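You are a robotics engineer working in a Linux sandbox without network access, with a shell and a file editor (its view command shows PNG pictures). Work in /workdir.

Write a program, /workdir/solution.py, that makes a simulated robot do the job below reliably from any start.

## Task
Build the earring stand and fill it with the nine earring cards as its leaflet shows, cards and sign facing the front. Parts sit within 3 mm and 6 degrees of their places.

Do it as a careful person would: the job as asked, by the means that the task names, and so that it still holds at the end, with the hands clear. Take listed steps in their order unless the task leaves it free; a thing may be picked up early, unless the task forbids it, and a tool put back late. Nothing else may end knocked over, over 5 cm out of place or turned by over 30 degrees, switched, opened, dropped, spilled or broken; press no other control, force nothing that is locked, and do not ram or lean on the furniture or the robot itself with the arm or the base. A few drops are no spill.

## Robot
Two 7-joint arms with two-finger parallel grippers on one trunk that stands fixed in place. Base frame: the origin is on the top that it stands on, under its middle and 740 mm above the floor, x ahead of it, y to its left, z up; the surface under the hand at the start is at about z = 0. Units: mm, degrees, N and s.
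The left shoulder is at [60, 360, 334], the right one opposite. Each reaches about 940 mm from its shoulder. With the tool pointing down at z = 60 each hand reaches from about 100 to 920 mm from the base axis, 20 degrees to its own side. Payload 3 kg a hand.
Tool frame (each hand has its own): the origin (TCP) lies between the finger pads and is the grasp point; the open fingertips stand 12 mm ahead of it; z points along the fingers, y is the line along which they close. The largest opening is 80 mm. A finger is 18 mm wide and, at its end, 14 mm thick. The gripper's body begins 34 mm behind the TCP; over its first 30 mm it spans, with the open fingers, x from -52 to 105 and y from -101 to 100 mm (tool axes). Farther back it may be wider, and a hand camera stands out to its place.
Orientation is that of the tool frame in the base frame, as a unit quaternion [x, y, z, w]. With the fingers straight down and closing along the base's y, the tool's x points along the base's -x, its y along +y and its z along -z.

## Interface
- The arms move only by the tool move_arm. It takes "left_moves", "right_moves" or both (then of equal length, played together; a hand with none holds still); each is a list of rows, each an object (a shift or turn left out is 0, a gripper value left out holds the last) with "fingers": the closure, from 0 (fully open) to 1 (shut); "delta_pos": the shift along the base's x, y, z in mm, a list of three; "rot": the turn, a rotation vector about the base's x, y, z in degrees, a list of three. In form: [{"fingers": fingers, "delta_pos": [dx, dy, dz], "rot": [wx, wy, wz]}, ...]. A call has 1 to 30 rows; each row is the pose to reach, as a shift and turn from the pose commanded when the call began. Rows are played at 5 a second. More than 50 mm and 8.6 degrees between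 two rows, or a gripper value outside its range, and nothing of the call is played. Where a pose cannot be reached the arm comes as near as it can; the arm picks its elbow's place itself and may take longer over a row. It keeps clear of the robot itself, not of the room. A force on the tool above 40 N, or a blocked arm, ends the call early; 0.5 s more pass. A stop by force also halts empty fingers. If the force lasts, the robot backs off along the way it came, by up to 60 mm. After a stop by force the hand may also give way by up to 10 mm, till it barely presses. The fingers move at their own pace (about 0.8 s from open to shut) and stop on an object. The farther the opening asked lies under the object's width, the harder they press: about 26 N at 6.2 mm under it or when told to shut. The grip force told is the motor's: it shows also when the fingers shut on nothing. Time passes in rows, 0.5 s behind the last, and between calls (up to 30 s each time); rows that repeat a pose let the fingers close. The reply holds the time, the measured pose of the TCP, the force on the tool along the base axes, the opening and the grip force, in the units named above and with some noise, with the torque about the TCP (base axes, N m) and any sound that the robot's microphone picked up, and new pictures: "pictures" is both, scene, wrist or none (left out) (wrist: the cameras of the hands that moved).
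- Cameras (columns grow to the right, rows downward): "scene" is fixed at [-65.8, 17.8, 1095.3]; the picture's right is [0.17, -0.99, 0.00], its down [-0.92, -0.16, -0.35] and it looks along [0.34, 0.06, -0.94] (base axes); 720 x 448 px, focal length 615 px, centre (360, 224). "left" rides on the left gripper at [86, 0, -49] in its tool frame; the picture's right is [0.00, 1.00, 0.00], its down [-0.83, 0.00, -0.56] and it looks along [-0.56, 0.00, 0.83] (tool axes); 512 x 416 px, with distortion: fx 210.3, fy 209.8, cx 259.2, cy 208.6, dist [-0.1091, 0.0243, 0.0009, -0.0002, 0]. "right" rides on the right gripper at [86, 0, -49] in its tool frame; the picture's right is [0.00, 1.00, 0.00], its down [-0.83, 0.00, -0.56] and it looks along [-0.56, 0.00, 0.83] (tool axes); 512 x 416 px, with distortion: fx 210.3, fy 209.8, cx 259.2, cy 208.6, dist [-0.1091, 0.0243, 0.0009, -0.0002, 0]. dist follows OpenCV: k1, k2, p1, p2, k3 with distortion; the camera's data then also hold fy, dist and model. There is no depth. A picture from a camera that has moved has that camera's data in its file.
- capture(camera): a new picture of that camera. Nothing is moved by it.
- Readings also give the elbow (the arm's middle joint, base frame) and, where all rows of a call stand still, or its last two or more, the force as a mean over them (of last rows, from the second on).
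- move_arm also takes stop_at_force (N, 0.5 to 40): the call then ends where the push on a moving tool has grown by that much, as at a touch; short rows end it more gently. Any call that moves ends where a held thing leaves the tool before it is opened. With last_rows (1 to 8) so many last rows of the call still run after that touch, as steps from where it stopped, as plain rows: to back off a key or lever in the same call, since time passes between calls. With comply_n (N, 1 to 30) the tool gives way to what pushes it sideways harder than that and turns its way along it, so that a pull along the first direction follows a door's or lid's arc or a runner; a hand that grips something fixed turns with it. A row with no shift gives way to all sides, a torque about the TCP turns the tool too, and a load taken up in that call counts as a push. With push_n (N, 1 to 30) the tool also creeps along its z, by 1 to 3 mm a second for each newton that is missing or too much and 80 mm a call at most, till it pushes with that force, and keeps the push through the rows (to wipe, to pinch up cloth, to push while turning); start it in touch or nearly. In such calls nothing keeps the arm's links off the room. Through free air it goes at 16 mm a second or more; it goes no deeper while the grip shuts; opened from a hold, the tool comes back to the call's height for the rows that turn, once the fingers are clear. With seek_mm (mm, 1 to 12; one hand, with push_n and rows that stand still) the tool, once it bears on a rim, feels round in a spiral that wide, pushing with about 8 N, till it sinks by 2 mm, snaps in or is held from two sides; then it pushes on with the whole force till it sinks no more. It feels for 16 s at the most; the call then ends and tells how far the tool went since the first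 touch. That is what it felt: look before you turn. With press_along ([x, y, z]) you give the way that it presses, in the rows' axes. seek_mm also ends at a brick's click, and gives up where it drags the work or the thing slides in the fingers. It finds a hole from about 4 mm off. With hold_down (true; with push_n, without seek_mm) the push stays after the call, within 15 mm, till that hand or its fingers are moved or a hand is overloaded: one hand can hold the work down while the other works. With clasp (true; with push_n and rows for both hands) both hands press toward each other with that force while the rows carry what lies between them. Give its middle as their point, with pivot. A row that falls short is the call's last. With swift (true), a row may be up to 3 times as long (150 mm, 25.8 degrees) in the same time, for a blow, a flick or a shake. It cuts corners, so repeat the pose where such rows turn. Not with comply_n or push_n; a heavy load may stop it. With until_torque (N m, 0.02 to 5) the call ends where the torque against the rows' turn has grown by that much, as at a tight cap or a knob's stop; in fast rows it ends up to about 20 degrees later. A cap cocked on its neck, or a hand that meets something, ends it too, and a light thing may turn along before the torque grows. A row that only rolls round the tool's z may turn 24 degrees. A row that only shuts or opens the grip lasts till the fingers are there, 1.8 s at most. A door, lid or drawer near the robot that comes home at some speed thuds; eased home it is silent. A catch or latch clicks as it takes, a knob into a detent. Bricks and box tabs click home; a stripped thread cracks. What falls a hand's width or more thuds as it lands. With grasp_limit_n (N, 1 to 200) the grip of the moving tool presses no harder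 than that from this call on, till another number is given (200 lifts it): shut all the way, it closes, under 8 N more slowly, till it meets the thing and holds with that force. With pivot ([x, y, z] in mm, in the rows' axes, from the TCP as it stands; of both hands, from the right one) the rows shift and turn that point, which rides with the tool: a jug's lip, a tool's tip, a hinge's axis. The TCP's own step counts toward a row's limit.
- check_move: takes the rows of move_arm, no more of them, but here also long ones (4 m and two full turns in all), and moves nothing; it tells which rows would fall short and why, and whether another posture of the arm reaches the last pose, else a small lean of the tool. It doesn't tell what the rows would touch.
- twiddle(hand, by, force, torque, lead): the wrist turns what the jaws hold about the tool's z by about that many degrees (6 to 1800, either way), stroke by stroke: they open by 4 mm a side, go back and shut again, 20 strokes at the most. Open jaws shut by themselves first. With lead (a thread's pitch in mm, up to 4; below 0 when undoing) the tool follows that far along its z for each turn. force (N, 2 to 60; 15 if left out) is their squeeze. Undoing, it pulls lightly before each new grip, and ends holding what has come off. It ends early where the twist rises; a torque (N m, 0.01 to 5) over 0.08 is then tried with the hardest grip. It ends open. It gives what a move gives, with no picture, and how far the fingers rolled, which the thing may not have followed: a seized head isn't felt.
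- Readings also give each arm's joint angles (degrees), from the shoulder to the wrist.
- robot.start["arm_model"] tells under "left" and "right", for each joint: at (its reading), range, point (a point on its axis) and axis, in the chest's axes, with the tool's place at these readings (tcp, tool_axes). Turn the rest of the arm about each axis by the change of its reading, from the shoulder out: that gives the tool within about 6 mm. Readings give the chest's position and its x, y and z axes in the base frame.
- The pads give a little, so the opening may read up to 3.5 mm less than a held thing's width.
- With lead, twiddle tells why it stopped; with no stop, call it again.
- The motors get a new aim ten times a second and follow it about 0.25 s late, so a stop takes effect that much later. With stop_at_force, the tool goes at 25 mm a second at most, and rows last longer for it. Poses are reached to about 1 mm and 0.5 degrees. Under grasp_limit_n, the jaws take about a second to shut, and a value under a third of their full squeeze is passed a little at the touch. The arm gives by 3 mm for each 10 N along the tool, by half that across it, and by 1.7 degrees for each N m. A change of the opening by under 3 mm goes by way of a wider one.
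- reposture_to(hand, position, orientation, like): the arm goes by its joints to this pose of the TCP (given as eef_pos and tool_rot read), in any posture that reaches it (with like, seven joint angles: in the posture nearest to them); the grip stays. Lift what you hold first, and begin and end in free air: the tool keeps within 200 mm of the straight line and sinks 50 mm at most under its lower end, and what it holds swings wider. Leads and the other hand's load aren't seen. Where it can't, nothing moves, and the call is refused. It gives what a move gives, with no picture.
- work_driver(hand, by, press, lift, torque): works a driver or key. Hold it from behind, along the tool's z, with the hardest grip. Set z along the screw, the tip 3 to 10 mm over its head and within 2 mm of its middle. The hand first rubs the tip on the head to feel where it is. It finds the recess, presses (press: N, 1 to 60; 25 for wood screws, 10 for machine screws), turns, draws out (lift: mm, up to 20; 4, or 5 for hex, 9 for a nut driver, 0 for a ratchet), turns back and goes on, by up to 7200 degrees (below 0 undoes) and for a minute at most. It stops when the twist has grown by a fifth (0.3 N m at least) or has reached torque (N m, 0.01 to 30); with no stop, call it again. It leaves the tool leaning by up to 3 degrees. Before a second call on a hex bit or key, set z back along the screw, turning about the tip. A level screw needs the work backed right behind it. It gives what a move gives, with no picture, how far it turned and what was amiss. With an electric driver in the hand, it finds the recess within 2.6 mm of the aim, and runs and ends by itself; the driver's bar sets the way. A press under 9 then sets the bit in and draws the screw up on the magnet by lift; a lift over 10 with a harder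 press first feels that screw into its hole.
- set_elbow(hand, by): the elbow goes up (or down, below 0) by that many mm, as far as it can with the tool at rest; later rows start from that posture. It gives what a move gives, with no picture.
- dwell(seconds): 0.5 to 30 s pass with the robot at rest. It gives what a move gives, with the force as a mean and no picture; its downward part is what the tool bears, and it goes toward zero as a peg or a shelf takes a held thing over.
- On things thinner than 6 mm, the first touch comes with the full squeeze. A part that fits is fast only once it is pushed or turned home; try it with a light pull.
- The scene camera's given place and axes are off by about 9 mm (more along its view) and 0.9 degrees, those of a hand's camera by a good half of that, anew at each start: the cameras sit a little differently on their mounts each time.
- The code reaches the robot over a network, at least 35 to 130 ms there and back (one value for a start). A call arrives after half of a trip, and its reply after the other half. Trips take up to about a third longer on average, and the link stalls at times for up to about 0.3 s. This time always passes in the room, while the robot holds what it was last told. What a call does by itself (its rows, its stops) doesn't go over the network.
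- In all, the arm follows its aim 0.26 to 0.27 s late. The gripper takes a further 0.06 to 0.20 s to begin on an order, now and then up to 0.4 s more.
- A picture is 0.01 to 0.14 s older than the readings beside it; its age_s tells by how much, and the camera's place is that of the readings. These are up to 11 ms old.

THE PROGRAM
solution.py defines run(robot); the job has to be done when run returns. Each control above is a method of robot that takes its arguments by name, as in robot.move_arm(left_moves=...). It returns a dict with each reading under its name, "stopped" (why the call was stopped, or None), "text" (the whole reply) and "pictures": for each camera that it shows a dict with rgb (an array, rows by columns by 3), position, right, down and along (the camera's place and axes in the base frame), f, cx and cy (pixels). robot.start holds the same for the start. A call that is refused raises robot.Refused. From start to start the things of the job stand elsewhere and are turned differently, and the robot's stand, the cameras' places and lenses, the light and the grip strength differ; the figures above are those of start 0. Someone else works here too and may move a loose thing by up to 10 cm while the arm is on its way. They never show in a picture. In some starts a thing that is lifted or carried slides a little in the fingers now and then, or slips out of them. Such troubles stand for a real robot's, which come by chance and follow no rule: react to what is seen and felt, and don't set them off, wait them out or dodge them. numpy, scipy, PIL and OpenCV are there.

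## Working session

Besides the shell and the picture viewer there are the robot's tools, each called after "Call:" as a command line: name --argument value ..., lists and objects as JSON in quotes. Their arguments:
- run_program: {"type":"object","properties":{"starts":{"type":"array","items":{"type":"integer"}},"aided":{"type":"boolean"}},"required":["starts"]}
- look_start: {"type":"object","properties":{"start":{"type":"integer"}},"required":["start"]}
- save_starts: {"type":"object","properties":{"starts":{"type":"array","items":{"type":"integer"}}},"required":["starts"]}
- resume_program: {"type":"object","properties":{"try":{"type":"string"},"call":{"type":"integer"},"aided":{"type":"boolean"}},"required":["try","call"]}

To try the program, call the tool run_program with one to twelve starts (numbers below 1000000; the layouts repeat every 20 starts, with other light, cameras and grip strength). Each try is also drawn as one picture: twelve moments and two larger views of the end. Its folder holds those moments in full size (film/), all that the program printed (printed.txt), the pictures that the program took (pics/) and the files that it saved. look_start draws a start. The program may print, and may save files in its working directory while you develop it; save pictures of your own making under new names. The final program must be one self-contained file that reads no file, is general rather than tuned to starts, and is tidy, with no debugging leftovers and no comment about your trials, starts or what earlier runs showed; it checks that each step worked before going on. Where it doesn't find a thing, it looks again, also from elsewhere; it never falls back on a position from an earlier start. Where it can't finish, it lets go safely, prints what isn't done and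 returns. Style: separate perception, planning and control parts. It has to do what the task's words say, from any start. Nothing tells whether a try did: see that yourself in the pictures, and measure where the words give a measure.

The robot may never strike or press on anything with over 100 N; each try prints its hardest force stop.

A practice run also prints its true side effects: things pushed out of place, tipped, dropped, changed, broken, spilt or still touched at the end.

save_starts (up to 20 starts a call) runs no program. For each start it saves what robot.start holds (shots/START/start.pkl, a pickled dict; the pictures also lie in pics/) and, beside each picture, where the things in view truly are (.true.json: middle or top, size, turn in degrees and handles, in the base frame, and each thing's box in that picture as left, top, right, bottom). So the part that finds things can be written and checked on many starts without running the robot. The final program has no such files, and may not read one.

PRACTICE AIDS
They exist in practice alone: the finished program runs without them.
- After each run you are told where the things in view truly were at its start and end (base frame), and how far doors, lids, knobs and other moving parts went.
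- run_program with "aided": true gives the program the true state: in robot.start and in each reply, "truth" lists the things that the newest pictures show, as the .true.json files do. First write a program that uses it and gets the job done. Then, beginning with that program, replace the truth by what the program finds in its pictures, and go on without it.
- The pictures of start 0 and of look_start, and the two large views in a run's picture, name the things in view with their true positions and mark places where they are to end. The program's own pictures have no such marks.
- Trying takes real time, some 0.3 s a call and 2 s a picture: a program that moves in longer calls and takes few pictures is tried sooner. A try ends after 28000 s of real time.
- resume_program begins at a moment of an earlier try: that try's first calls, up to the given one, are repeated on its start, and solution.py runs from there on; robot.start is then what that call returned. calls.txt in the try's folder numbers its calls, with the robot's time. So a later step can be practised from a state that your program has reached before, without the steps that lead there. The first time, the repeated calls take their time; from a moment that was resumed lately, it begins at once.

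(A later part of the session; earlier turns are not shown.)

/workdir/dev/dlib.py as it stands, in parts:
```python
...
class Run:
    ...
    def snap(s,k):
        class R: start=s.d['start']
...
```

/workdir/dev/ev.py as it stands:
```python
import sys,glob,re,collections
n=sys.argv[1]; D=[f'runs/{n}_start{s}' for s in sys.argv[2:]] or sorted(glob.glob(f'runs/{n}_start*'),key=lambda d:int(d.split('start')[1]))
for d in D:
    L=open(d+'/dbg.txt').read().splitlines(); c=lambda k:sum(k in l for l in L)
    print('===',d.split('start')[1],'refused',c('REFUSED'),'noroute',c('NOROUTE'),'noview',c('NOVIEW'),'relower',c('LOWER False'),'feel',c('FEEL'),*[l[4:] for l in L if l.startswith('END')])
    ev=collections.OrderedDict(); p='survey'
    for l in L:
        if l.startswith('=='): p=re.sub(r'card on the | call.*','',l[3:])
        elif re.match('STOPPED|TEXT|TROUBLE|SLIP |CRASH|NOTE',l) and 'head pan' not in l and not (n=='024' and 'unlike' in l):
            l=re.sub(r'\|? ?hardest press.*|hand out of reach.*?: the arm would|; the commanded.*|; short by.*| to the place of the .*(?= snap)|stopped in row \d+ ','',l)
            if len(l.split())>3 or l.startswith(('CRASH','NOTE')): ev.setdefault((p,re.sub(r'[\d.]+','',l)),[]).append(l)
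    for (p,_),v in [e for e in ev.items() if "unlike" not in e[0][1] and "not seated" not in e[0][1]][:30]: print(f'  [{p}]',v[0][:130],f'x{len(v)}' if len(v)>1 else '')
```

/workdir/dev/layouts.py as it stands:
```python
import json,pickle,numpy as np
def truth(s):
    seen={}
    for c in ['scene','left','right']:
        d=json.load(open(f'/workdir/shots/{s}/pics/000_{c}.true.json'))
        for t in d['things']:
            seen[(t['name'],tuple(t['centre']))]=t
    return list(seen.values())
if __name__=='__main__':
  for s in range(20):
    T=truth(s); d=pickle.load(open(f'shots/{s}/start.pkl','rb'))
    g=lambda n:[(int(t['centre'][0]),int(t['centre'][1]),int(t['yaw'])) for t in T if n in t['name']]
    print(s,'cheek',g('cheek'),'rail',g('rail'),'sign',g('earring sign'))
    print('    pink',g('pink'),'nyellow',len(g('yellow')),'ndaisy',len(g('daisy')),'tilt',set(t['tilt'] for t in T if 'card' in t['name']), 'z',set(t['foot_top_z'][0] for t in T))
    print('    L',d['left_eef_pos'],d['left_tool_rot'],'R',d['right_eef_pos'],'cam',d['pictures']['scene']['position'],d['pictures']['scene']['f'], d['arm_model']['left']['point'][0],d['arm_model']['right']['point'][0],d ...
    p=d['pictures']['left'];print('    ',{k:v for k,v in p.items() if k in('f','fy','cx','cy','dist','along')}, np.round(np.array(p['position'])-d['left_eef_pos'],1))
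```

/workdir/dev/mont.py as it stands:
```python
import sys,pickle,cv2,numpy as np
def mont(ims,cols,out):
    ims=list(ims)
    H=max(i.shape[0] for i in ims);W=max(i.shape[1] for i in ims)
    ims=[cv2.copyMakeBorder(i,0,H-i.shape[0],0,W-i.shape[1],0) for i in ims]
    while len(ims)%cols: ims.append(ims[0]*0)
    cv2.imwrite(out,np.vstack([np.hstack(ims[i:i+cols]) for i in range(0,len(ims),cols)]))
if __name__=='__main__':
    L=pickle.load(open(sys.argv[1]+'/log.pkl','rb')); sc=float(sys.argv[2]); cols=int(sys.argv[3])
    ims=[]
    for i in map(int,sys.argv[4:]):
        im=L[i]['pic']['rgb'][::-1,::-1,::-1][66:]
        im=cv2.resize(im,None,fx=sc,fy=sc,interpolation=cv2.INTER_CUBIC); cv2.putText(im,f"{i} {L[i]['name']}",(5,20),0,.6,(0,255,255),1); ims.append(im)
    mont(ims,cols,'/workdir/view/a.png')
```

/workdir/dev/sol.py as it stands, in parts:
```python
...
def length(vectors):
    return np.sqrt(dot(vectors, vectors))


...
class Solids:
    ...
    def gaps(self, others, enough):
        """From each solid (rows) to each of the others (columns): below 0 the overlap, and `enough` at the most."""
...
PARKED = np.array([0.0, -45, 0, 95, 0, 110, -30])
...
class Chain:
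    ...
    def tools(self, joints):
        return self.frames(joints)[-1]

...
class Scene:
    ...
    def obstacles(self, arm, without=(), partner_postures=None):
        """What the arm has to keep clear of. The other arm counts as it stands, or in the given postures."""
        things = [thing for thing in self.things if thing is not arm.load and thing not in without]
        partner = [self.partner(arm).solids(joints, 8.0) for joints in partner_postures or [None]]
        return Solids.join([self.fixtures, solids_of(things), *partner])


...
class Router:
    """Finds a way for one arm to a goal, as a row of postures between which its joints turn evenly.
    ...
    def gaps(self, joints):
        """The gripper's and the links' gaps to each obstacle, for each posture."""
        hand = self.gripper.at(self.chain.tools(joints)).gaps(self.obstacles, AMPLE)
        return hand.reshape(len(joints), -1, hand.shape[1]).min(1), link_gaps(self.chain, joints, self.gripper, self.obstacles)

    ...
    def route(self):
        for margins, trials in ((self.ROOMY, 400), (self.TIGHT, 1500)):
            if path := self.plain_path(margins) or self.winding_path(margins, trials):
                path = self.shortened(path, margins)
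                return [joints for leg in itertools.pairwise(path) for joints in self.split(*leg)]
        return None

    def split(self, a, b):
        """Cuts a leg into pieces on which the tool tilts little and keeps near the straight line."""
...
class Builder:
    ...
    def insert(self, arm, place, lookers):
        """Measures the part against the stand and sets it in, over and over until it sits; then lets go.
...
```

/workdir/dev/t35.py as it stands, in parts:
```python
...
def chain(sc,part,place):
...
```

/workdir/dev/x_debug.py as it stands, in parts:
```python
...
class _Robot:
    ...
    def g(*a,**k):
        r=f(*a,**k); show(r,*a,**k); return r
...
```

```bash
cd /workdir; python3 dev/ev.py 047 143 144 145 147 148 150 152 153 155 159 162 172 | cut -c1-170 | head -150
```

```text
=== 143 refused 0 noroute 0 noview 0 relower 0 feel 1 cpu 192 s, 112 views, 866 calls, t 1502
=== 144 refused 0 noroute 0 noview 0 relower 4 feel 13 cpu 197 s, 134 views, 1144 calls, t 1820
  [middle bottom rail] NOTE examine right call 701 t 1165 snap 43 
  [sign] STOPPED 1025 move_arm (right hand): the held thing left the tool 
  [sign] TROUBLE in fetch the sign slipped out of the fingers snap 58 
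  [sign] NOTE find_fallen sign [417.52 157.06 18.01] call 1025 t 1644 snap 59 
  [sign] NOTE found sign [411.3 158. 17.9] x [0.99 0.13 0.03] z [-0.03 -0. 1. ] call 1064 t 1705 snap 60 
  [sign] NOTE examine left call 1076 t 1729 snap 62 
=== 145 refused 0 noroute 0 noview 1 relower 0 feel 0 cpu 183 s, 112 views, 909 calls, t 1490
=== 147 refused 0 noroute 0 noview 0 relower 0 feel 0 cpu 187 s, 118 views, 903 calls, t 1556
  [top rail] NOTE find_moved rail [319.78 -322.46 9.5 ] call 218 t 390 snap 15 
  [top rail] NOTE found rail [320.1 -322.7 9.5] -80 
  [left top rail] NOTE examine left call 346 t 589 snap 25 
=== 148 refused 0 noroute 5 noview 1 relower 0 feel 0 cpu 225 s, 134 views, 1098 calls, t 1864
  [bottom rail] NOTE examine left call 188 t 331 snap 10 
  [left middle rail] NOTE examine right call 557 t 941 snap 34 
  [middle top rail] NOTE straighten middle card on the top rail left cost 0.8 call 748 t 1232 snap 44 
=== 150 refused 0 noroute 0 noview 0 relower 0 feel 0 cpu 174 s, 112 views, 854 calls, t 1446
=== 152 refused 1 noroute 2 noview 3 relower 2 feel 0 cpu 236 s, 162 views, 1385 calls, t 2221
  [left cheek] TROUBLE in hand_over the left arm finds no way snap 4 
  [left cheek] NOTE examine left call 178 t 287 snap 6 
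  [middle rail] NOTE examine right call 412 t 649 snap 20 
  [right top rail] NOTE examine left call 585 t 954 snap 36 
  [right bottom rail] NOTE no seat felt [0.36 0.03 0.43] x2
  [right bottom rail] NOTE examine right call 1128 t 1804 snap 62 
=== 153 refused 0 noroute 0 noview 1 relower 0 feel 1 cpu 168 s, 130 views, 1037 calls, t 1625
  [bottom rail] TROUBLE in fetch the fingers met something over the rail snap 10 
  [bottom rail] NOTE look_over call 174 t 281 snap 11 
  [bottom rail] NOTE find_fallen rail [491.32 -191.03 9.5 ] call 197 t 310 snap 12 
  [bottom rail] NOTE found rail [487.2 -252.9 9.7] x [0.99 0.17 0. ] z [-0. -0. 1.] call 230 t 360 snap 13 
  [bottom rail] NOTE examine right call 244 t 385 snap 15 
  [middle middle rail] NOTE examine right call 531 t 843 snap 37 
=== 155 refused 0 noroute 7 noview 4 relower 1 feel 5 cpu 278 s, 133 views, 1146 calls, t 1902
  [survey] NOTE flipped sign [16] [-0.04 -0.37 -0.33 0. ] open 
  [right cheek] NOTE examine right call 200 t 300 snap 7 
  [top rail] NOTE find_moved rail [292.61 13.95 9.5 ] call 329 t 506 snap 20 
  [top rail] NOTE found rail [293. 13.6 9.5] -89 
=== 159 refused 0 noroute 0 noview 0 relower 0 feel 0 cpu 187 s, 116 views, 953 calls, t 1640
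  [left post] NOTE examine left call 832 t 1437 snap 53 
=== 162 refused 0 noroute 2 noview 2 relower 0 feel 4 cpu 223 s, 144 views, 1226 calls, t 2000
  [right cheek] NOTE find_fallen cheek [323.64 332.01 70.94] call 202 t 308 snap 4 
  [right cheek] NOTE found cheek [318.9 332.4 77.4] x [0.98 0. -0.19] z [0.19 -0. 0.98] call 244 t 367 snap 5 
  [left cheek] TROUBLE in hand_over the left arm finds no way snap 12 
  [left cheek] NOTE examine left call 351 t 546 snap 14 
=== 172 refused 0 noroute 1 noview 2 relower 0 feel 1 cpu 217 s, 142 views, 1241 calls, t 2022
  [bottom rail] NOTE find_moved rail [348.69 147.78 9.5 ] call 301 t 491 snap 12 
  [bottom rail] NOTE found rail [279.7 135.5 9.5] 81 
```

```bash
cd /workdir; grep -n "fingers met" -B7 -A1 runs/047_start153/dbg.txt | cut -c1-200; echo; grep -n "find_fallen cheek" -B28 -A1 runs/047_start162/dbg.txt | cut -c1-200; echo; grep -n "finds no way" -B9 -A6 runs/047_start162/dbg.txt | cut -c1-200
```

```text
83- holds [-0.05 0.1 -0.05 0.12 -0.07 -0.07]
84-== inspect call 161 t 247 snap 7
85-== bottom rail call 161 t 247 snap 8
86- FETCH rail [491.71 -191.15 -0. ] left grasp [0. 0. 17.5] [0. 0.14 -0.99] w18 r0 cost 0.6 [39. 58. 18. 78. -24. 55. -15.] call 161 t 247 snap 9
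87- fit55 rail [27] [-0.39 0.11 0. 0. 0. 0.07] agree 0.94 doubt 0.71
88- glide 172 l togo [-0.97 -0.61 0.1 ] off [0.97 0.61 -0.1 ] [-0.11 0.04 -0.07] F [0.2, -0.7, -0.4] w 31.3
89- glide 173 l TOUCH togo [0.32 -0.13 -15. ] off [-0.33 0.18 0. ] [0. -0. 0.] F [0.9, -0.5, 0.7] w 31.3
90:TROUBLE in fetch the fingers met something over the rail snap 10
91-NOTE look_over call 174 t 281 snap 11

52- FETCH cheek [219.35 248.86 6. ] right grasp [-14. 0. 74.] [0.14 0. -0.99] w6 r0 cost 6.5 [68. 34. 10. 111. -23. 35. -89.] call 99 t 143 snap 1
53- fit46 parts block [17] [-0.18 0.36 0. -0. -0. -0.07] agree 0.95 doubt 0.63
54- glide 110 r togo [-0.65 0.37 0.5 ] off [0.65 -0.37 -0.5 ] [0.05 0.08 0.17] F [0.0, -0.2, 0.0] w 25.5
55- glide 111 r togo [0.13 -0.23 -0.8 ] off [-0.13 0.23 0.8 ] [0.05 0.08 0.17] F [-1.0, -0.7, 0.0] w 25.5
56- grip 5.9 F [-0.5, -0.1, 0.0] [0.0, -0.02, 0.01]
57- HANDOVER from right grasp [51. 0. 100.] [-1. 0. 0.] w6 r0 at [321.41 78.8 203.51] cost 0.8 1.1 call 113 t 177 snap 2
58- fit47 cheek [18, 19] [-0.39 0.06 -0.13 -0.15 -0.05 0.01] agree 0.75 doubt 0.84
59- fit48 cheek [19, 20, 21] [0.1 0.11 -0.19 -0.19 -0.02 0.12] agree 0.92 doubt 0.62
60- glide 152 l togo [0.34 -0.48 0.66] off [-0.34 0.48 -0.66] [-0.11 0.21 0.18] F [0.3, 0.3, 0.0] w 26.0
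61- glide 153 l togo [0.3 -0.63 -0.29] off [-0.3 0.63 0.29] [-0.21 0.26 0.07] F [0.2, -0.5, -0.5] w 26.0
62- grip 5.3 F [1.0, -0.1, 0.8] [0.03, 0.01, 0.0]
63- DELIVER left 3 cost 0.3 [4. 39. -1. 112. 3. 119. 1.] call 156 t 238 snap 3
64- glide 171 l togo [0.66 -0.25 -0.4 ] off [-0.66 0.25 0.4 ] [0. 0.08 0.02] F [0.6, 0.0, 0.3] w 5.7
65- fit49 base [22, 23] [0.29 -0.25 -0. 0. -0. -0.05] agree 0.91 doubt 0.91
66- fit50 cheek [22, 23] [-0.41 -0.19 -0.24 -0.23 -0.23 0.11] agree 0.85 doubt 0.82
67- glide 179 l togo [0.19 -0.05 -0.54] off [-0.19 0.05 0.54] [-0.03 -0.2 -0.08] F [0.4, -0.1, -0.8] w 5.7
68- glide 180 l TOUCH togo [-1.21 -0.35 -16.64] off [1.21 0.35 0. ] [0. -0. -0.] F [2.1, 0.4, 1.0] w 5.7
69- meanF l [4.99 -0.04 5.52]
70- FEEL [1. -0.01 0. ]
71- glide 185 l TOUCH togo [-1.21 -0.05 -15.94] off [1.21 0.05 0. ] [-0. -0. 0.] F [2.4, 0.2, 0.4] w 5.7
72- meanF l [3.75 0.26 3.48]
73- FEEL [1. 0.07 0. ]
74- glide 190 l TOUCH togo [-0.51 0.1 -14.14] off [0.51 -0.1 0. ] [0. 0. 0.] F [-0.6, 0.4, -0.6] w 5.7
75- meanF l [0.66 -0.3 2.36]
76- FEEL [0.91 -0.41 0. ]
77- glide 195 l togo [-0.88 -0.29 -2.04] off [0.88 0.29 2.04] [-0.11 -0.2 0. ] F [2.4, -0.5, 4.2] w 5.7
78- LOWER True h 0.4
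79- fit51 cheek [24, 25] [0.11 -0.85 4.95 -0.32 1.12 -0.09] agree 0.60 doubt 1.45
80:NOTE find_fallen cheek [323.64 332.01 70.94] call 202 t 308 snap 4
81- fit52 cheek [26, 27, 28, 29] [-4.59 0.32 6.25 0.24 9.65 0.24] agree 0.93 doubt 0.73

100-== left cheek call 273 t 416 snap 8
101- FETCH cheek [222.24 205.35 6. ] right grasp [-14. 0. 74.] [0.14 0. -0.99] w6 r0 cost 1.5 [41. 35. 35. 118. -46. 38. 105.] call 273 t 416 snap 9
102- fit59 parts block [38] [0.85 -0.39 0. -0. -0. 0.1 ] agree 0.93 doubt 0.70
103- glide 284 r togo [0.29 0.42 -0.9 ] off [-0.29 -0.42 0.9 ] [-0.15 -0.15 -0.18] F [-0.1, 0.0, 0.2] w 25.7
104- glide 285 r togo [0.17 0.23 -0.8 ] off [-0.17 -0.23 0.8 ] [-0.15 -0.15 -0.18] F [-0.6, 0.1, -0.7] w 25.7
105- grip 5.8 F [0.1, 0.5, 0.2] [0.01, -0.06, 0.01]
106- HANDOVER from right grasp [47. 0. 101.] [-0.71 0. -0.71] w6 r0 at [508.69 70.71 214.1 ] cost 0.5 0.8 call 287 t 443 snap 10
107- fit60 cheek [39, 40] [-0.39 0.1 -0.33 -0.05 0.04 -0.02] agree 0.95 doubt 0.67
108- NOROUTE [58. 23. 10. 134. -84. 90. 19.] [-4.0, -6.0, 15.0, 136.0, 52.0, 58.0, -109.0] snap 11
109:TROUBLE in hand_over the left arm finds no way snap 12
110- HANDOVER from right grasp [47. 0. 101.] [-0.71 0. -0.71] w6 r0 at [418.69 70.71 214.1 ] cost 0.1 1.0 call 314 t 483 snap 13
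111- fit61 cheek [41, 42] [0.27 -0.08 0.17 0.03 0.28 -0.03] agree 0.94 doubt 0.69
112- fit62 cheek [42, 43, 44] [0.13 0.05 -0.05 0.15 -0. -0.02] agree 0.94 doubt 0.55
113- glide 347 l togo [-1.15 -0.71 -0.76] off [1.15 0.71 0.76] [0.02 0.24 -0.03] F [0.0, 0.1, -0.6] w 26.0
114- glide 348 l togo [-0.34 -0.11 0.05] off [0.34 0.11 -0.05] [-0.05 0.16 0.01] F [0.5, -0.1, -0.5] w 26.0
115- grip 5.5 F [0.3, 0.4, 0.6] [-0.05, 0.03, -0.04]
```

```bash
cd /workdir; grep -h NOROUTE runs/047_start{148,152,155,162,172}/dbg.txt | cut -c1-150; cat > dev/t47.py <<'E'
import sys; sys.path.insert(0,'/workdir/dev')
from dlib import *
import re
for n in sys.argv[1:]:
  r=Run(n)
  for l in open(r.dir+'/dbg.txt'):
    if 'NOROUTE' in l:
        k=int(l.split()[-1]); sc,pls,pl=r.snap(k); a0,g=re.findall(r'\[([^\]]*)\]',l); a0=np.array(a0.split(),float); g=np.array(g.split(','),float)
        arm=min(sc.arms.values(),key=lambda a:length(a.joints-a0)); R=Router(sc,arm,g)
        eg=[x.min(1).round(1) for x in R.gaps(R.ends)]; wh=[x.argmin(1) for x in R.gaps(R.ends)]
        t=time.time(); r1=Router(sc,arm,PARKED).route(); j=arm.joints; arm.joints=PARKED; r2=Router(sc,arm,g).route(); arm.joints=j
        print(n,k,arm.hand,bool(arm.load),'tools',arm.chain.tools(R.ends)[:,:3,3].round().tolist(),'gaps',eg,wh,len(R.obstacles.radius),'to park',bool(r1),'from park',bool(r2),'%.0fs'%(time.time()-t),flush=True)
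E
dev/py dev/t47.py 47_152 47_162 47_172 47_148 > /tmp/a.txt & dev/py dev/t47.py 47_155 > /tmp/b.txt; wait; cat /tmp/a.txt /tmp/b.txt | sed 's/array//g' | tr -s ' '
```

```text
 NOROUTE [1. -45. -0. 95. -0. 110. -30.] [53.0, -35.0, 27.0, 169.0, 115.0, -14.0, -79.0] snap 45
 NOROUTE [1. -45. -0. 95. -0. 110. -30.] [66.0, -28.0, -1.0, 172.0, -97.0, 40.0, -121.0] snap 46
 NOROUTE [1. -45. -0. 95. -0. 110. -30.] [62.0, -19.0, 16.0, 172.0, -98.0, 53.0, -109.0] snap 47
 NOROUTE [1. -45. -0. 95. -0. 110. -30.] [57.0, -15.0, 22.0, 172.0, -104.0, 54.0, -59.0] snap 48
 NOROUTE [1. -45. -0. 95. -0. 110. -30.] [57.0, -15.0, 22.0, 172.0, -104.0, 54.0, -59.0] snap 49
 NOROUTE [92. 22. -24. 136. -76. 80. 17.] [-3.0, -6.0, 15.0, 136.0, 52.0, 58.0, -109.0] snap 3
 NOROUTE [-42. -38. 35. 165. 42. 59. -129.] [0.0, -45.0, 0.0, 95.0, 0.0, 110.0, -30.0] snap 39
 NOROUTE [0. -45. 0. 95. -0. 110. -30.] [-92.0, 11.0, 17.0, 160.0, 37.0, 79.0, -75.0] snap 13
 NOROUTE [0. -45. 0. 95. -0. 110. -30.] [-89.0, 9.0, 4.0, 154.0, 28.0, 87.0, -75.0] snap 14
 NOROUTE [71. 28. 11. 122. -121. 64. -115.] [0.0, -45.0, 0.0, 95.0, 0.0, 110.0, -30.0] snap 32
 NOROUTE [1. -45. -0. 95. -0. 110. -30.] [61.0, 21.0, 20.0, 128.0, -110.0, 59.0, -73.0] snap 34
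 NOROUTE [1. -45. -0. 95. -0. 110. -30.] [59.0, 30.0, 26.0, 128.0, -119.0, 77.0, -69.0] snap 35
 NOROUTE [1. -45. -0. 95. -0. 110. -30.] [61.0, 21.0, 20.0, 128.0, -110.0, 59.0, -73.0] snap 36
 NOROUTE [1. -45. -0. 95. -0. 110. -30.] [59.0, 30.0, 26.0, 128.0, -119.0, 77.0, -69.0] snap 37
 NOROUTE [58. 23. 10. 134. -84. 90. 19.] [-4.0, -6.0, 15.0, 136.0, 52.0, 58.0, -109.0] snap 11
 NOROUTE [-41. -37. 35. 166. 43. 59. -129.] [0.0, -45.0, 0.0, 95.0, 0.0, 110.0, -30.0] snap 38
 NOROUTE [1. -45. -0. 95. -0. 110. -30.] [57.0, 23.0, 11.0, 134.0, -84.0, 90.0, 19.0] snap 3
47_152 3 left False tools [[408.0, 33.0, 183.0], [515.0, 161.0, 290.0]] gaps [([30. , 16.5]), ([20.3, 65.1])] [([ 0, 35]), ([1, 5])] 107 to park True from park True 3s
47_152 39 left False tools [[368.0, 373.0, 222.0], [289.0, 360.0, 761.0]] gaps [([30., 30.]), ([5.2, 2.8])] [([0, 0]), ([93, 92])] 107 to park False from park True 8s
47_162 11 left False tools [[415.0, 29.0, 173.0], [518.0, 169.0, 290.0]] gaps [([30. , 22.7]), ([46.2, 64.5])] [([ 0, 36]), ([5, 5])] 108 to park True from park True 5s
47_162 38 left False tools [[369.0, 370.0, 220.0], [290.0, 360.0, 761.0]] gaps [([30., 30.]), ([8. , 6.5])] [([0, 0]), ([94, 93])] 108 to park False from park True 8s
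47_172 3 left False tools [[290.0, 360.0, 762.0], [410.0, 29.0, 170.0]] gaps [([30., 30.]), ([67. , 46.3])] [([0, 0]), ([5, 5])] 105 to park True from park True 6s
47_148 45 right False tools [[289.0, -360.0, 762.0], [271.0, -99.0, 285.0]] gaps [([30., 30.]), ([66.7, 27.3])] [([0, 0]), ([5, 1])] 105 to park True from park False 8s
47_148 46 right False tools [[289.0, -360.0, 762.0], [265.0, -69.0, 220.0]] gaps [([30. , 19.9]), ([66.7, 11.5])] [([ 0, 97]), ([ 5, 105])] 105 to park True from park False 8s
47_148 47 right False tools [[289.0, -360.0, 762.0], [253.0, -72.0, 195.0]] gaps [([30. , 23.8]), ([66.7, 7.6])] [([ 0, 97]), ([5, 1])] 105 to park True from park False 7s
47_148 48 right False tools [[289.0, -360.0, 762.0], [250.0, -70.0, 179.0]] gaps [([30., 30.]), ([66.7, 12.5])] [([0, 0]), ([ 5, 105])] 105 to park True from park True 7s
47_148 49 right False tools [[289.0, -360.0, 762.0], [250.0, -70.0, 179.0]] gaps [([30., 30.]), ([66.7, 12.5])] [([0, 0]), ([ 5, 105])] 105 to park True from park True 7s
47_155 13 left False tools [[289.0, 359.0, 761.0], [220.0, 480.0, 122.0]] gaps [([30. , 23.4]), ([29.9, 20.7])] [([ 0, 40]), ([ 92, 114])] 109 to park True from park False 8s
47_155 14 left False tools [[289.0, 359.0, 761.0], [172.0, 531.0, 145.0]] gaps [([30., 30.]), ([29.9, 20.5])] [([0, 0]), ([92, 92])] 109 to park True from park False 8s
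47_155 32 right False tools [[275.0, 249.0, 170.0], [289.0, -360.0, 761.0]] gaps [([19.1, 30. ]), ([19.9, 67.3])] [([69, 0]), ([1, 5])] 109 to park False from park True 7s
47_155 34 right False tools [[289.0, -360.0, 761.0], [270.0, 206.0, 178.0]] gaps [([30. , 18.2]), ([66.8, 11.1])] [([ 0, 38]), ([5, 1])] 109 to park True from park False 7s
47_155 35 right False tools [[289.0, -360.0, 761.0], [263.0, 206.0, 147.0]] gaps [([30. , 25.6]), ([66.8, 4.6])] [([ 0, 69]), ([5, 1])] 109 to park True from park False 7s
47_155 36 right False tools [[289.0, -360.0, 761.0], [270.0, 206.0, 178.0]] gaps [([30. , 18.2]), ([66.8, 11.1])] [([ 0, 38]), ([5, 1])] 109 to park True from park False 8s
47_155 37 right False tools [[289.0, -360.0, 761.0], [263.0, 206.0, 147.0]] gaps [([30. , 25.6]), ([66.8, 4.6])] [([ 0, 69]), ([5, 1])] 109 to park True from park False 7s
```

```bash
cd /workdir; grep -n -E "^==|LOWER False|FEEL" runs/047_start144/dbg.txt | grep -B1 -E "LOWER|FEEL" | cut -c1-100; grep -n -E "^==|LOWER False|FEEL" runs/047_start155/dbg.txt | grep -B1 -E "LOWER|FEEL" | cut -c1-100;  grep -n "no seat felt" -B8 -A3 runs/047_start152/dbg.txt | cut -c1-160
```

```text
332:== middle card on the bottom rail call 672 t 1117 snap 40
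359: FEEL [0.68 0.73 0. ]
362: FEEL [0.25 0.97 0. ]
365: FEEL [-0. -0. 0.]
366: LOWER False h 5.6
377: FEEL [-0.05 1. 0. ]
380: FEEL [0. -0. 0.]
381: LOWER False h 5.3
392: FEEL [-0.98 0.21 0. ]
395: FEEL [-0.27 0.96 0. ]
398: FEEL [-0. 0. 0.]
399: LOWER False h 5.2
410: FEEL [0.91 0.41 0. ]
413: FEEL [0.96 -0.3 0. ]
416: FEEL [-0.4 0.92 0. ]
419: FEEL [1. 0.04 0. ]
420: LOWER False h 4.5
428: FEEL [-0.72 -0.69 0. ]
67:== right cheek call 142 t 214 snap 4
80: FEEL [0.97 -0.23 0. ]
83: FEEL [1. -0.06 0. ]
86: FEEL [1. -0.05 0. ]
89: FEEL [1. -0.06 0. ]
90: LOWER False h 14.5
--
474:== right post call 1035 t 1717 snap 68
486: FEEL None
417- fit147 drop card [124, 125] [0.37 0.07 0.61 -0.12 0.19 0.07] agree 0.86 doubt 0.62
418- flips drop card [124, 125] [0.29 -0.19 0. 0. ] 
419- glide 1107 r togo [0.31 0.05 0.02] off [-0.31 -0.05 -0.02] [-0.32 0.04 0.15] F [-0.1, -0.2, -0.2] w 1.3
420- glide 1108 r togo [-0.08 0.05 0.37] off [0.08 -0.05 -0.37] [-0.32 0.04 0.15] F [-0.4, -0.2, -0.5] w 1.3
421- glide 1109 r togo [0.01 -0.55 0.27] off [-0.01 0.55 -0.27] [-0.16 0.04 0.16] F [0.5, -0.4, 0.3] w 1.3
422- glide 1110 r togo [-0. 0.17 0.03] off [0. -0.17 -0.03] [0.13 0.06 0.05] F [-0.3, -0.8, -1.0] w 1.3
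423- glide 1111 r togo [0.31 0.86 -2.21] off [-0.31 -0.86 2.21] [0.14 -0.1 0.02] F [1.1, 0.3, 1.2] w 1.3
424- glide 1112 r togo [0.31 0.86 -4.51] off [-0.31 -0.86 4.51] [0.14 -0.1 0.02] F [0.5, 0.0, 0.3] w 1.3
425:NOTE no seat felt [0.36 0.03 0.43]
426- LOWER False h 0.6
427- fit148 base [126, 127] [0.12 -0.03 0. -0. -0. 0.02] agree 0.84 doubt 0.51
428- fit149 rail [126, 127] [-0.27 -0.05 0.06 -0.08 0.04 -0.26] agree 0.87 doubt 0.63
429- fit150 drop card [126, 127] [0.21 0.06 0.11 -0. 0.02 0.08] agree 0.89 doubt 0.60
430- flips drop card [126, 127] [0.29 -0.19 0. 0. ] 
431- glide 1118 r togo [0.76 0.93 -4.29] off [-0.76 -0.93 4.29] [0.09 0.18 0.03] F [-0.6, -0.4, -0.7] w 1.3
432- glide 1119 r togo [0.87 0.73 -3.83] off [-0.87 -0.73 3.83] [0.09 0.18 0.03] F [0.3, -0.1, 0.2] w 1.3
433- glide 1120 r togo [-0.04 0.43 -4.43] off [0.04 -0.43 4.43] [0.09 0.18 0.03] F [0.2, 0.1, 0.0] w 1.3
434- glide 1121 r togo [0.65 1.07 -3.69] off [-0.65 -1.07 3.69] [-0.07 -0.11 0.15] F [0.3, 0.2, -0.4] w 1.3
435- glide 1122 r togo [0.56 1.26 -4.03] off [-0.56 -1.26 4.03] [-0.04 -0.26 0.04] F [0.2, 0.1, -1.0] w 1.3
436- glide 1123 r togo [0.46 0.56 -4.63] off [-0.46 -0.56 4.63] [-0.06 -0.08 -0.01] F [0.0, 0.7, 0.7] w 1.3
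437:NOTE no seat felt [0.3 0.11 0.77]
438- LOWER False h 0.6
439- fit151 base [128, 129] [-0.16 0.09 0. -0. -0. 0.08] agree 0.82 doubt 0.51
440- fit152 rail [128, 129] [-0.32 0.07 -0. -0. 0.08 0.09] agree 0.86 doubt 0.62
```

```bash
cd /workdir; sed -n 333,432p runs/047_start144/dbg.txt | grep -v -E "meanF|flips" | cut -c1-150; sed -n 405,415p runs/047_start152/dbg.txt | cut -c1-170; sed -n 440,465p runs/047_start152/dbg.txt | grep -E "NOTE|DELIV|HANDO|LOWER"| cut -c1-170; cat dev/src/33_places.py
```

```text
 FETCH daisy card [289.61 226.24 5. ] right grasp [0. 0. 62.] [0. 0. -1.] w1.5 r0 cost 0.3 [57. 37. 12. 108. -12. 36. 9.] call 672 t 1117 snap 41
 fit121 card block [81] [0.67 -0.08 -0. -0. -0. -0.31] agree 0.89 doubt 0.79
 glide 684 r togo [-0.12 0.11 -0.6 ] off [0.12 -0.11 0.6 ] [0.06 -0.1 -0.02] F [0.0, -0.7, 0.4] w 21.8
 glide 685 r togo [-0.02 -0.39 0.1 ] off [0.02 0.39 -0.1 ] [0.13 -0.19 -0.02] F [-0.5, -0.6, 0.0] w 21.8
 grip 1.3 F [0.7, -0.3, -0.1] [0.01, 0.0, 0.0]
 DELIVER right 3 cost 2.5 [60. -12. -6. 166. -19. 22. -19.] call 687 t 1146 snap 42
 glide 690 r togo [0.57 0.38 -0.19] off [-0.57 -0.38 0.19] [0.09 0.27 -0.13] F [-0.6, 0.2, 0.0] w 1.1
 fit122 base [82, 83] [-0.87 -0.11 0. -0. 0. 0.03] agree 0.87 doubt 0.50
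 fit123 rail [82, 83] [-0.69 -0.17 -0.32 0.05 0.28 0.16] agree 0.93 doubt 1.24
 fit124 daisy card [82, 83] [-1.64 0. 2.48 -0.11 0.02 0.13] agree 0.91 doubt 1.34
NOTE examine right call 701 t 1165 snap 43
 fit125 daisy card [84, 85] [-0.05 0.08 1.44 -0.05 0.1 -0.12] agree 0.91 doubt 0.71
 DELIVER right 3 cost 2.5 [65. -13. -12. 167. -22. 23. -17.] call 728 t 1197 snap 44
 glide 743 r togo [-0.49 0.5 0.72] off [0.49 -0.5 -0.72] [-0.07 -0.04 -0.04] F [-0.3, -0.1, 0.4] w 1.1
 fit126 base [86, 87] [0.33 0.1 -0. -0. -0. 0.03] agree 0.87 doubt 0.50
 fit127 rail [86, 87] [-0.09 0.06 -0.07 0.1 0.21 0.03] agree 0.93 doubt 1.24
 fit128 daisy card [86, 87] [-0.15 -0.03 0.32 0.07 0.08 0.15] agree 0.83 doubt 0.99
 glide 756 r togo [0.06 1.09 -0.07] off [-0.06 -1.09 0.07] [0.04 -0.12 -0.02] F [-0.3, 0.3, -0.2] w 1.1
 glide 757 r togo [0.47 0.1 0.08] off [-0.47 -0.1 -0.08] [0.05 -0.28 -0.19] F [0.2, -0.4, 0.5] w 1.1
 glide 758 r togo [-0.13 -0.5 -0.02] off [0.13 0.5 0.02] [0.21 -0.28 -0.18] F [-1.2, 0.6, -0.6] w 1.1
 glide 759 r togo [0.48 0.44 0.01] off [-0.48 -0.44 -0.01] [0.09 0.12 0.19] F [-0.3, 1.2, 0.2] w 1.1
 glide 760 r TOUCH togo [1.1 0.84 -6.64] off [-0.28 -0.12 -0.05] [-0. 0. -0.] F [0.9, -0.1, 0.2] w 1.1
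 FEEL [0.68 0.73 0. ]
 glide 765 r TOUCH togo [0.78 0.85 -6.94] off [0.02 -0.15 -0.01] [-0. 0. -0.] F [-0.5, 0.1, 1.4] w 1.1
 FEEL [0.25 0.97 0. ]
 glide 770 r TOUCH togo [0.65 0.03 -6.74] off [0.06 0.6 0.06] [-0. -0. -0.] F [-0.9, -0.5, 1.0] w 1.1
 FEEL [-0. -0. 0.]
 LOWER False h 5.6
 fit129 base [88, 89] [-0.2 0.07 -0. -0. -0. -0.02] agree 0.87 doubt 0.50
 fit130 rail [88, 89] [-0.01 -0.21 -0.09 0.09 0.26 -0.02] agree 0.92 doubt 1.22
 fit131 daisy card [88, 89] [-0.21 -0.03 0.38 0.06 0.05 0.08] agree 0.87 doubt 0.98
 glide 779 r togo [0.18 0.05 0.08] off [-0.18 -0.05 -0.08] [-0.15 -0.16 -0.43] F [-0.1, -0.1, -0.2] w 1.1
 glide 780 r togo [-0.01 0.15 0.33] off [0.01 -0.15 -0.33] [-0.23 -0.24 -0.36] F [-0.9, -0.9, 0.8] w 1.1
 glide 781 r togo [-0.51 -0.45 -1.07] off [0.51 0.45 1.07] [0.18 -0.32 -0.42] F [-0.2, 3.1, 0.0] w 1.1
 glide 782 r togo [0. 0.23 -0.72] off [-0. -0.23 0.72] [0.06 0.06 -0.04] F [-0.1, 2.1, -0.6] w 1.1
 glide 783 r TOUCH togo [0.42 0.53 -6.16] off [0.33 0.13 0.05] [-0. 0. -0.] F [0.0, 1.0, 1.0] w 1.1
 FEEL [-0.05 1. 0. ]
 glide 788 r TOUCH togo [0.48 -0.07 -6.26] off [0.22 0.69 0.09] [0. -0. 0.] F [0.2, -0.7, 1.0] w 1.1
 FEEL [0. -0. 0.]
 LOWER False h 5.3
 fit132 base [90, 91] [0.06 0.08 -0. -0. -0. 0.09] agree 0.87 doubt 0.50
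 fit133 rail [90, 91] [-0.06 -0.1 -0.06 -0. 0.11 -0.05] agree 0.90 doubt 1.28
 fit134 daisy card [90, 91] [-0.08 -0.03 0.41 0.08 0.09 0.12] agree 0.88 doubt 0.96
 glide 797 r togo [0.17 0.62 0.07] off [-0.17 -0.62 -0.07] [-0.08 -0.41 -0.17] F [0.0, 0.1, -0.2] w 1.1
 glide 798 r togo [-0.22 0.12 -0.07] off [0.22 -0.12 0.07] [-0.08 0.07 -0.15] F [0.1, -0.1, 1.1] w 1.1
 glide 799 r togo [0.29 -0.78 -0.17] off [-0.29 0.78 0.17] [0.16 -0. -0.14] F [0.0, 1.9, 0.2] w 1.1
 glide 800 r togo [-0.41 -0.55 0.69] off [0.41 0.55 -0.69] [0.15 -0.34 -0.18] F [-1.3, -0.2, -0.7] w 1.1
 glide 801 r TOUCH togo [-0.1 -0.25 -6.05] off [0.82 0.88 0.2 ] [-0. 0. -0.] F [-0.9, 0.7, -0.1] w 1.1
 FEEL [-0.98 0.21 0. ]
 glide 806 r TOUCH togo [0.31 -0. -5.85] off [0.34 0.58 0.1 ] [-0. 0. -0.] F [-0.7, -0.1, 1.0] w 1.1
 FEEL [-0.27 0.96 0. ]
 glide 811 r TOUCH togo [0.53 0.17 -5.95] off [0.09 0.37 0.04] [-0. 0. -0.] F [-0.1, 0.7, 0.0] w 1.1
 FEEL [-0. 0. 0.]
 LOWER False h 5.2
 fit135 base [92, 93] [0.1 0. -0. -0. -0. 0.01] agree 0.87 doubt 0.50
 fit136 rail [92, 93] [0.08 0.02 0.02 -0.06 -0.02 0.01] agree 0.90 doubt 1.23
 fit137 daisy card [92, 93] [-0.11 -0. 0.45 0.02 0.06 0.01] agree 0.90 doubt 0.96
 glide 820 r togo [-0.37 -0.15 0.5 ] off [0.37 0.15 -0.5 ] [-0.26 0.12 0.23] F [0.8, 0.8, -0.1] w 1.1
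 glide 821 r TOUCH togo [-0.15 -0.15 -1.14] off [0.29 0.15 0.04] [-0. 0. -0.] F [0.3, -0.2, 0.1] w 1.1
 glide 822 r togo [-0.45 -0.05 -0.54] off [0.45 0.05 0.54] [0.23 -0.05 0.33] F [-0.1, 1.7, 1.4] w 1.1
 glide 823 r togo [-0.05 -0.28 -0.67] off [0.05 0.28 0.67] [0.15 -0.12 0.05] F [0.5, -0.2, 1.2] w 1.1
 glide 824 r TOUCH togo [0.36 0.22 -5.51] off [0.3 0.36 0.08] [0. -0. -0.] F [1.4, -0.1, 0.4] w 1.1
 FEEL [0.91 0.41 0. ]
 glide 829 r TOUCH togo [0.2 0.41 -5.71] off [0.43 0.15 0.06] [0. -0. -0.] F [-0.1, 0.0, 0.9] w 1.1
 FEEL [0.96 -0.3 0. ]
 glide 834 r TOUCH togo [-0.13 0. -5.51] off [0.69 0.49 0.11] [0. 0. -0.] F [0.4, -0.3, 0.5] w 1.1
 FEEL [-0.4 0.92 0. ]
 glide 839 r TOUCH togo [-0.51 0.94 -5.41] off [1.01 -0.5 0.05] [0. 0. -0.] F [0.3, -0.4, -0.5] w 1.1
 FEEL [1. 0.04 0. ]
 LOWER False h 4.5
 fit138 base [94, 95] [-0.01 -0. 0. -0. -0. 0.03] agree 0.87 doubt 0.50
 fit139 rail [94, 95] [0. -0.03 -0.13 -0.12 0.01 -0.1 ] agree 0.93 doubt 1.23
 fit140 daisy card [94, 95] [0.17 0.01 0.47 0.11 0.13 0.1 ] agree 0.90 doubt 0.95
 glide 848 r togo [0.39 0.19 0.18] off [-0.39 -0.19 -0.18] [-0.1 -0.2 -0.33] F [-0.3, 0.0, -0.5] w 1.1
 glide 849 r TOUCH togo [0.11 0.19 -1.56] off [0.08 -0.19 0.01] [0. -0. -0.] F [-0.3, 0.1, 0.4] w 1.1
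 FEEL [-0.72 -0.69 0. ]
 glide 854 r TOUCH togo [-0.4 0.21 -1.26] off [0.51 -0.21 0.05] [0. 0. 0.] F [-0.7, 0.5, 1.4] w 1.1
 glide 855 r togo [-0.59 0.41 -0.26] off [0.59 -0.41 0.26] [-0.12 -0.05 -0.08] F [0.7, -0.7, 0.6] w 1.1
 glide 856 r togo [-0.69 0.33 -0.3 ] off [0.69 -0.33 0.3 ] [-0.13 0.1 -0.03] F [1.0, -0.3, -0.4] w 1.1
 glide 857 r TOUCH togo [-0.28 0.43 -4.84] off [0.86 0.08 0.11] [0. 0. -0.] F [-0.1, -0.5, 1.2] w 1.1
 HANDOVER from left grasp [0. -13. 67.] [0. 0.36 -0.93] w1.5 r0 at [337.51 116.1 315.26] cost 0.8 0.5 call 1051 t 1695 snap 60
 fit143 drop card [120, 121] [0.24 -0.07 0.5 0.46 0.07 0.23] agree 0.79 doubt 0.72
 flips drop card [120, 121] [0. 0. -0.45 -0.42] 
 fit144 drop card [121, 122, 123] [0.15 0.01 0.03 0.03 -0.04 -0.01] agree 0.70 doubt 0.69
 flips drop card [121, 122, 123] [0. 0. -0.45 -0.42] 
 glide 1084 r togo [-0.09 0.58 -0.09] off [0.09 -0.58 0.09] [-0.16 0.07 0.01] F [0.4, 0.3, -0.1] w 21.4
 glide 1085 r togo [0.75 0.05 0.38] off [-0.75 -0.05 -0.38] [-0.1 -0.02 -0.01] F [-0.1, -0.9, 0.4] w 21.4
 grip 1.3 F [-0.5, 0.0, -0.7] [-0.01, 0.07, -0.01]
 DELIVER right 3 cost 2.9 [45. 45. 34. 95. -45. 29. 11.] call 1088 t 1746 snap 61
 glide 1097 r togo [0.43 0.09 0.08] off [-0.43 -0.09 -0.08] [0.15 0.18 0.08] F [-0.1, 0.4, 0.1] w 1.3
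 fit145 base [124, 125] [-0.11 0.1 0. -0. -0. 0.03] agree 0.84 doubt 0.51
NOTE examine right call 1128 t 1804 snap 62
 DELIVER right 3 cost 2.7 [49. 42. 27. 98. -40. 21. 9.] call 1150 t 1833 snap 63
 LOWER True h 0.4
HOVER = 20.0
LEAFLET_ROWS = (("hoop", "drop", "hoop"), ("daisy", "hoop", "daisy"), ("drop", "daisy", "drop"))
# From the top row down: how far the cards lean forward in the slot and above it, so that the hand misses the rows behind.
CARD_LEANS = ((2.0, 0.0), (4.0, -3.0), (7.0, 7.0))
SIGN_HEIGHT = 198.0


@dataclass(eq=False)
class Place:
    """A place for a part: for which shape, its pose in the base's frame, and the places that bear it."""
    name: str
    shape: Shape
    base: Thing
    local: np.ndarray
    bearers: tuple = ()
    leans: tuple = (0.0, 0.0)
    part: Thing = None

    @property
    def hover(self):
        return HANDLING[self.shape].depth + HOVER

    def turn_of(self, part):
        """Of the turns that leave the part the same, the one that brings it nearest to the place's pose."""
        turns = [turn(z=yaw) for yaw in HANDLING[self.shape].yaws]
        return min(turns, key=lambda turned: apart(part.pose @ turned, self.base.pose @ self.local)[1])

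    def seat(self):
        """Where the part's foot belongs, given how its bearers sit."""
        pose = self.base.pose @ self.local
        if self.bearers:
            tops = [carry(bearer.part.pose - self.base.pose @ bearer.local, bearer.shape.high * Z) for bearer in self.bearers]
            pose[:2, 3] += np.mean(tops, axis=0)[:2]
        return pose

    def at_rest(self):
        """How the part is to stand in the end: a card leans forward, and the sign has its posts upright."""
        if self.shape is SIGN:
            return self.base.pose @ self.local
        return self.seat() @ CARD_AT_REST if self.shape in CARDS.values() else self.seat()

    def offset_of(self, part):
        return inverse(pose_of(self.at_rest()[:3, 3], self.base.pose[:3, :3])) @ part.pose @ self.turn_of(part)

    def has(self, part):
        """Whether the part stands here the right way round and all the way down. It may lean to the front or back."""
        off = self.offset_of(part)
        return (part.shape is self.shape and np.all(np.abs(off[:2, 3]) < (9, 3)) and off[0, 0] > 0.95 and off[2, 2] > 0.985
                and np.abs(carry(off, self.shape.corners[::2])[:, 2]).max() < 2.5)

    def holds(self, part):
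        """Whether the part stands here as it should."""
        off = inverse(self.at_rest()) @ part.pose
        return self.has(part) and abs(off[0, 3]) < 2.4 and off[0, 2] < 0.06

    def is_down(self, part):
        return (inverse(self.seat()) @ part.pose)[2, 3] < HANDLING[self.shape].fall

    def above(self, height):
        """The part's pose on its way down, at a height above the seat."""
        return self.seat() @ turn(y=-np.interp(height, (0, self.hover), self.leans)) @ shift(z=height)

    def way_in(self):
        """The part's poses from just above the first touch to a little under its seat.
        A card goes in with one corner first, and that corner is led to the slot's end."""
        depth = HANDLING[self.shape].depth
        if self.shape not in CARDS.values():
            return [self.above(depth + 4), self.above(-1.5)]
        tipped = turn_about(self.shape.low * Y, x=6)
        return [self.above(depth + 4) @ shift(y=3) @ tipped, self.above(depth - 3.5) @ shift(y=3) @ tipped,
                self.above(depth - 3.5) @ shift(y=-1.2) @ tipped, self.above(depth - 4) @ shift(y=-0.8), self.above(-1.5)]

    def tools_in(self, arm):
        """The same way for the tool that holds the part."""
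        return [pose @ inverse(arm.grip @ self.turn_of(arm.load)) for pose in self.way_in()]

    def sights(self, farther, swing):
        """Wishes for a picture of the place with the part's foot over it, from either side."""
        azimuth, dip, distance = HANDLING[self.shape].sight
        foot = self.shape.corners[::2] * 0.85
        points = np.concatenate([carry(self.above(height), foot) for height in (self.hover - HOVER + 3, self.hover + 15)])
        return [Sight(points, heading(self.base.pose) + side * azimuth, dip, distance * farther, swing) for side in SIDES]


def leaflet_steps(base):
    """The places that each of the leaflet's steps fills."""
    words = {1: "left", 0: "middle", -1: "right"}
    cheeks = [Place(f"{words[side]} cheek", CHEEK, base, shift(-8.3, 97 * side, 6)) for side in SIDES]
    rails = [Place(f"{level} rail", RAIL, base, shift(x - 8.2, 0, z - 7), tuple(cheeks))
             for level, (x, z) in zip(("bottom", "middle", "top"), STEPS)]
    rows = [[Place(f"{words[side]} card on the {rail.name}", CARDS[kind], base,
                   rail.local @ shift(0, CARD_PITCH * side, 9), (rail,), leans) for side, kind in zip(words, kinds)]
            for rail, kinds, leans in zip(rails[::-1], LEAFLET_ROWS, CARD_LEANS)]
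    posts = [Place(f"{words[side]} post", POST, base, shift(70, 60 * side, 6)) for side in SIDES]
    return [cheeks, rails, *rows, posts, [Place("sign", SIGN, base, shift(70, 0, SIGN_HEIGHT), tuple(posts))]]
```

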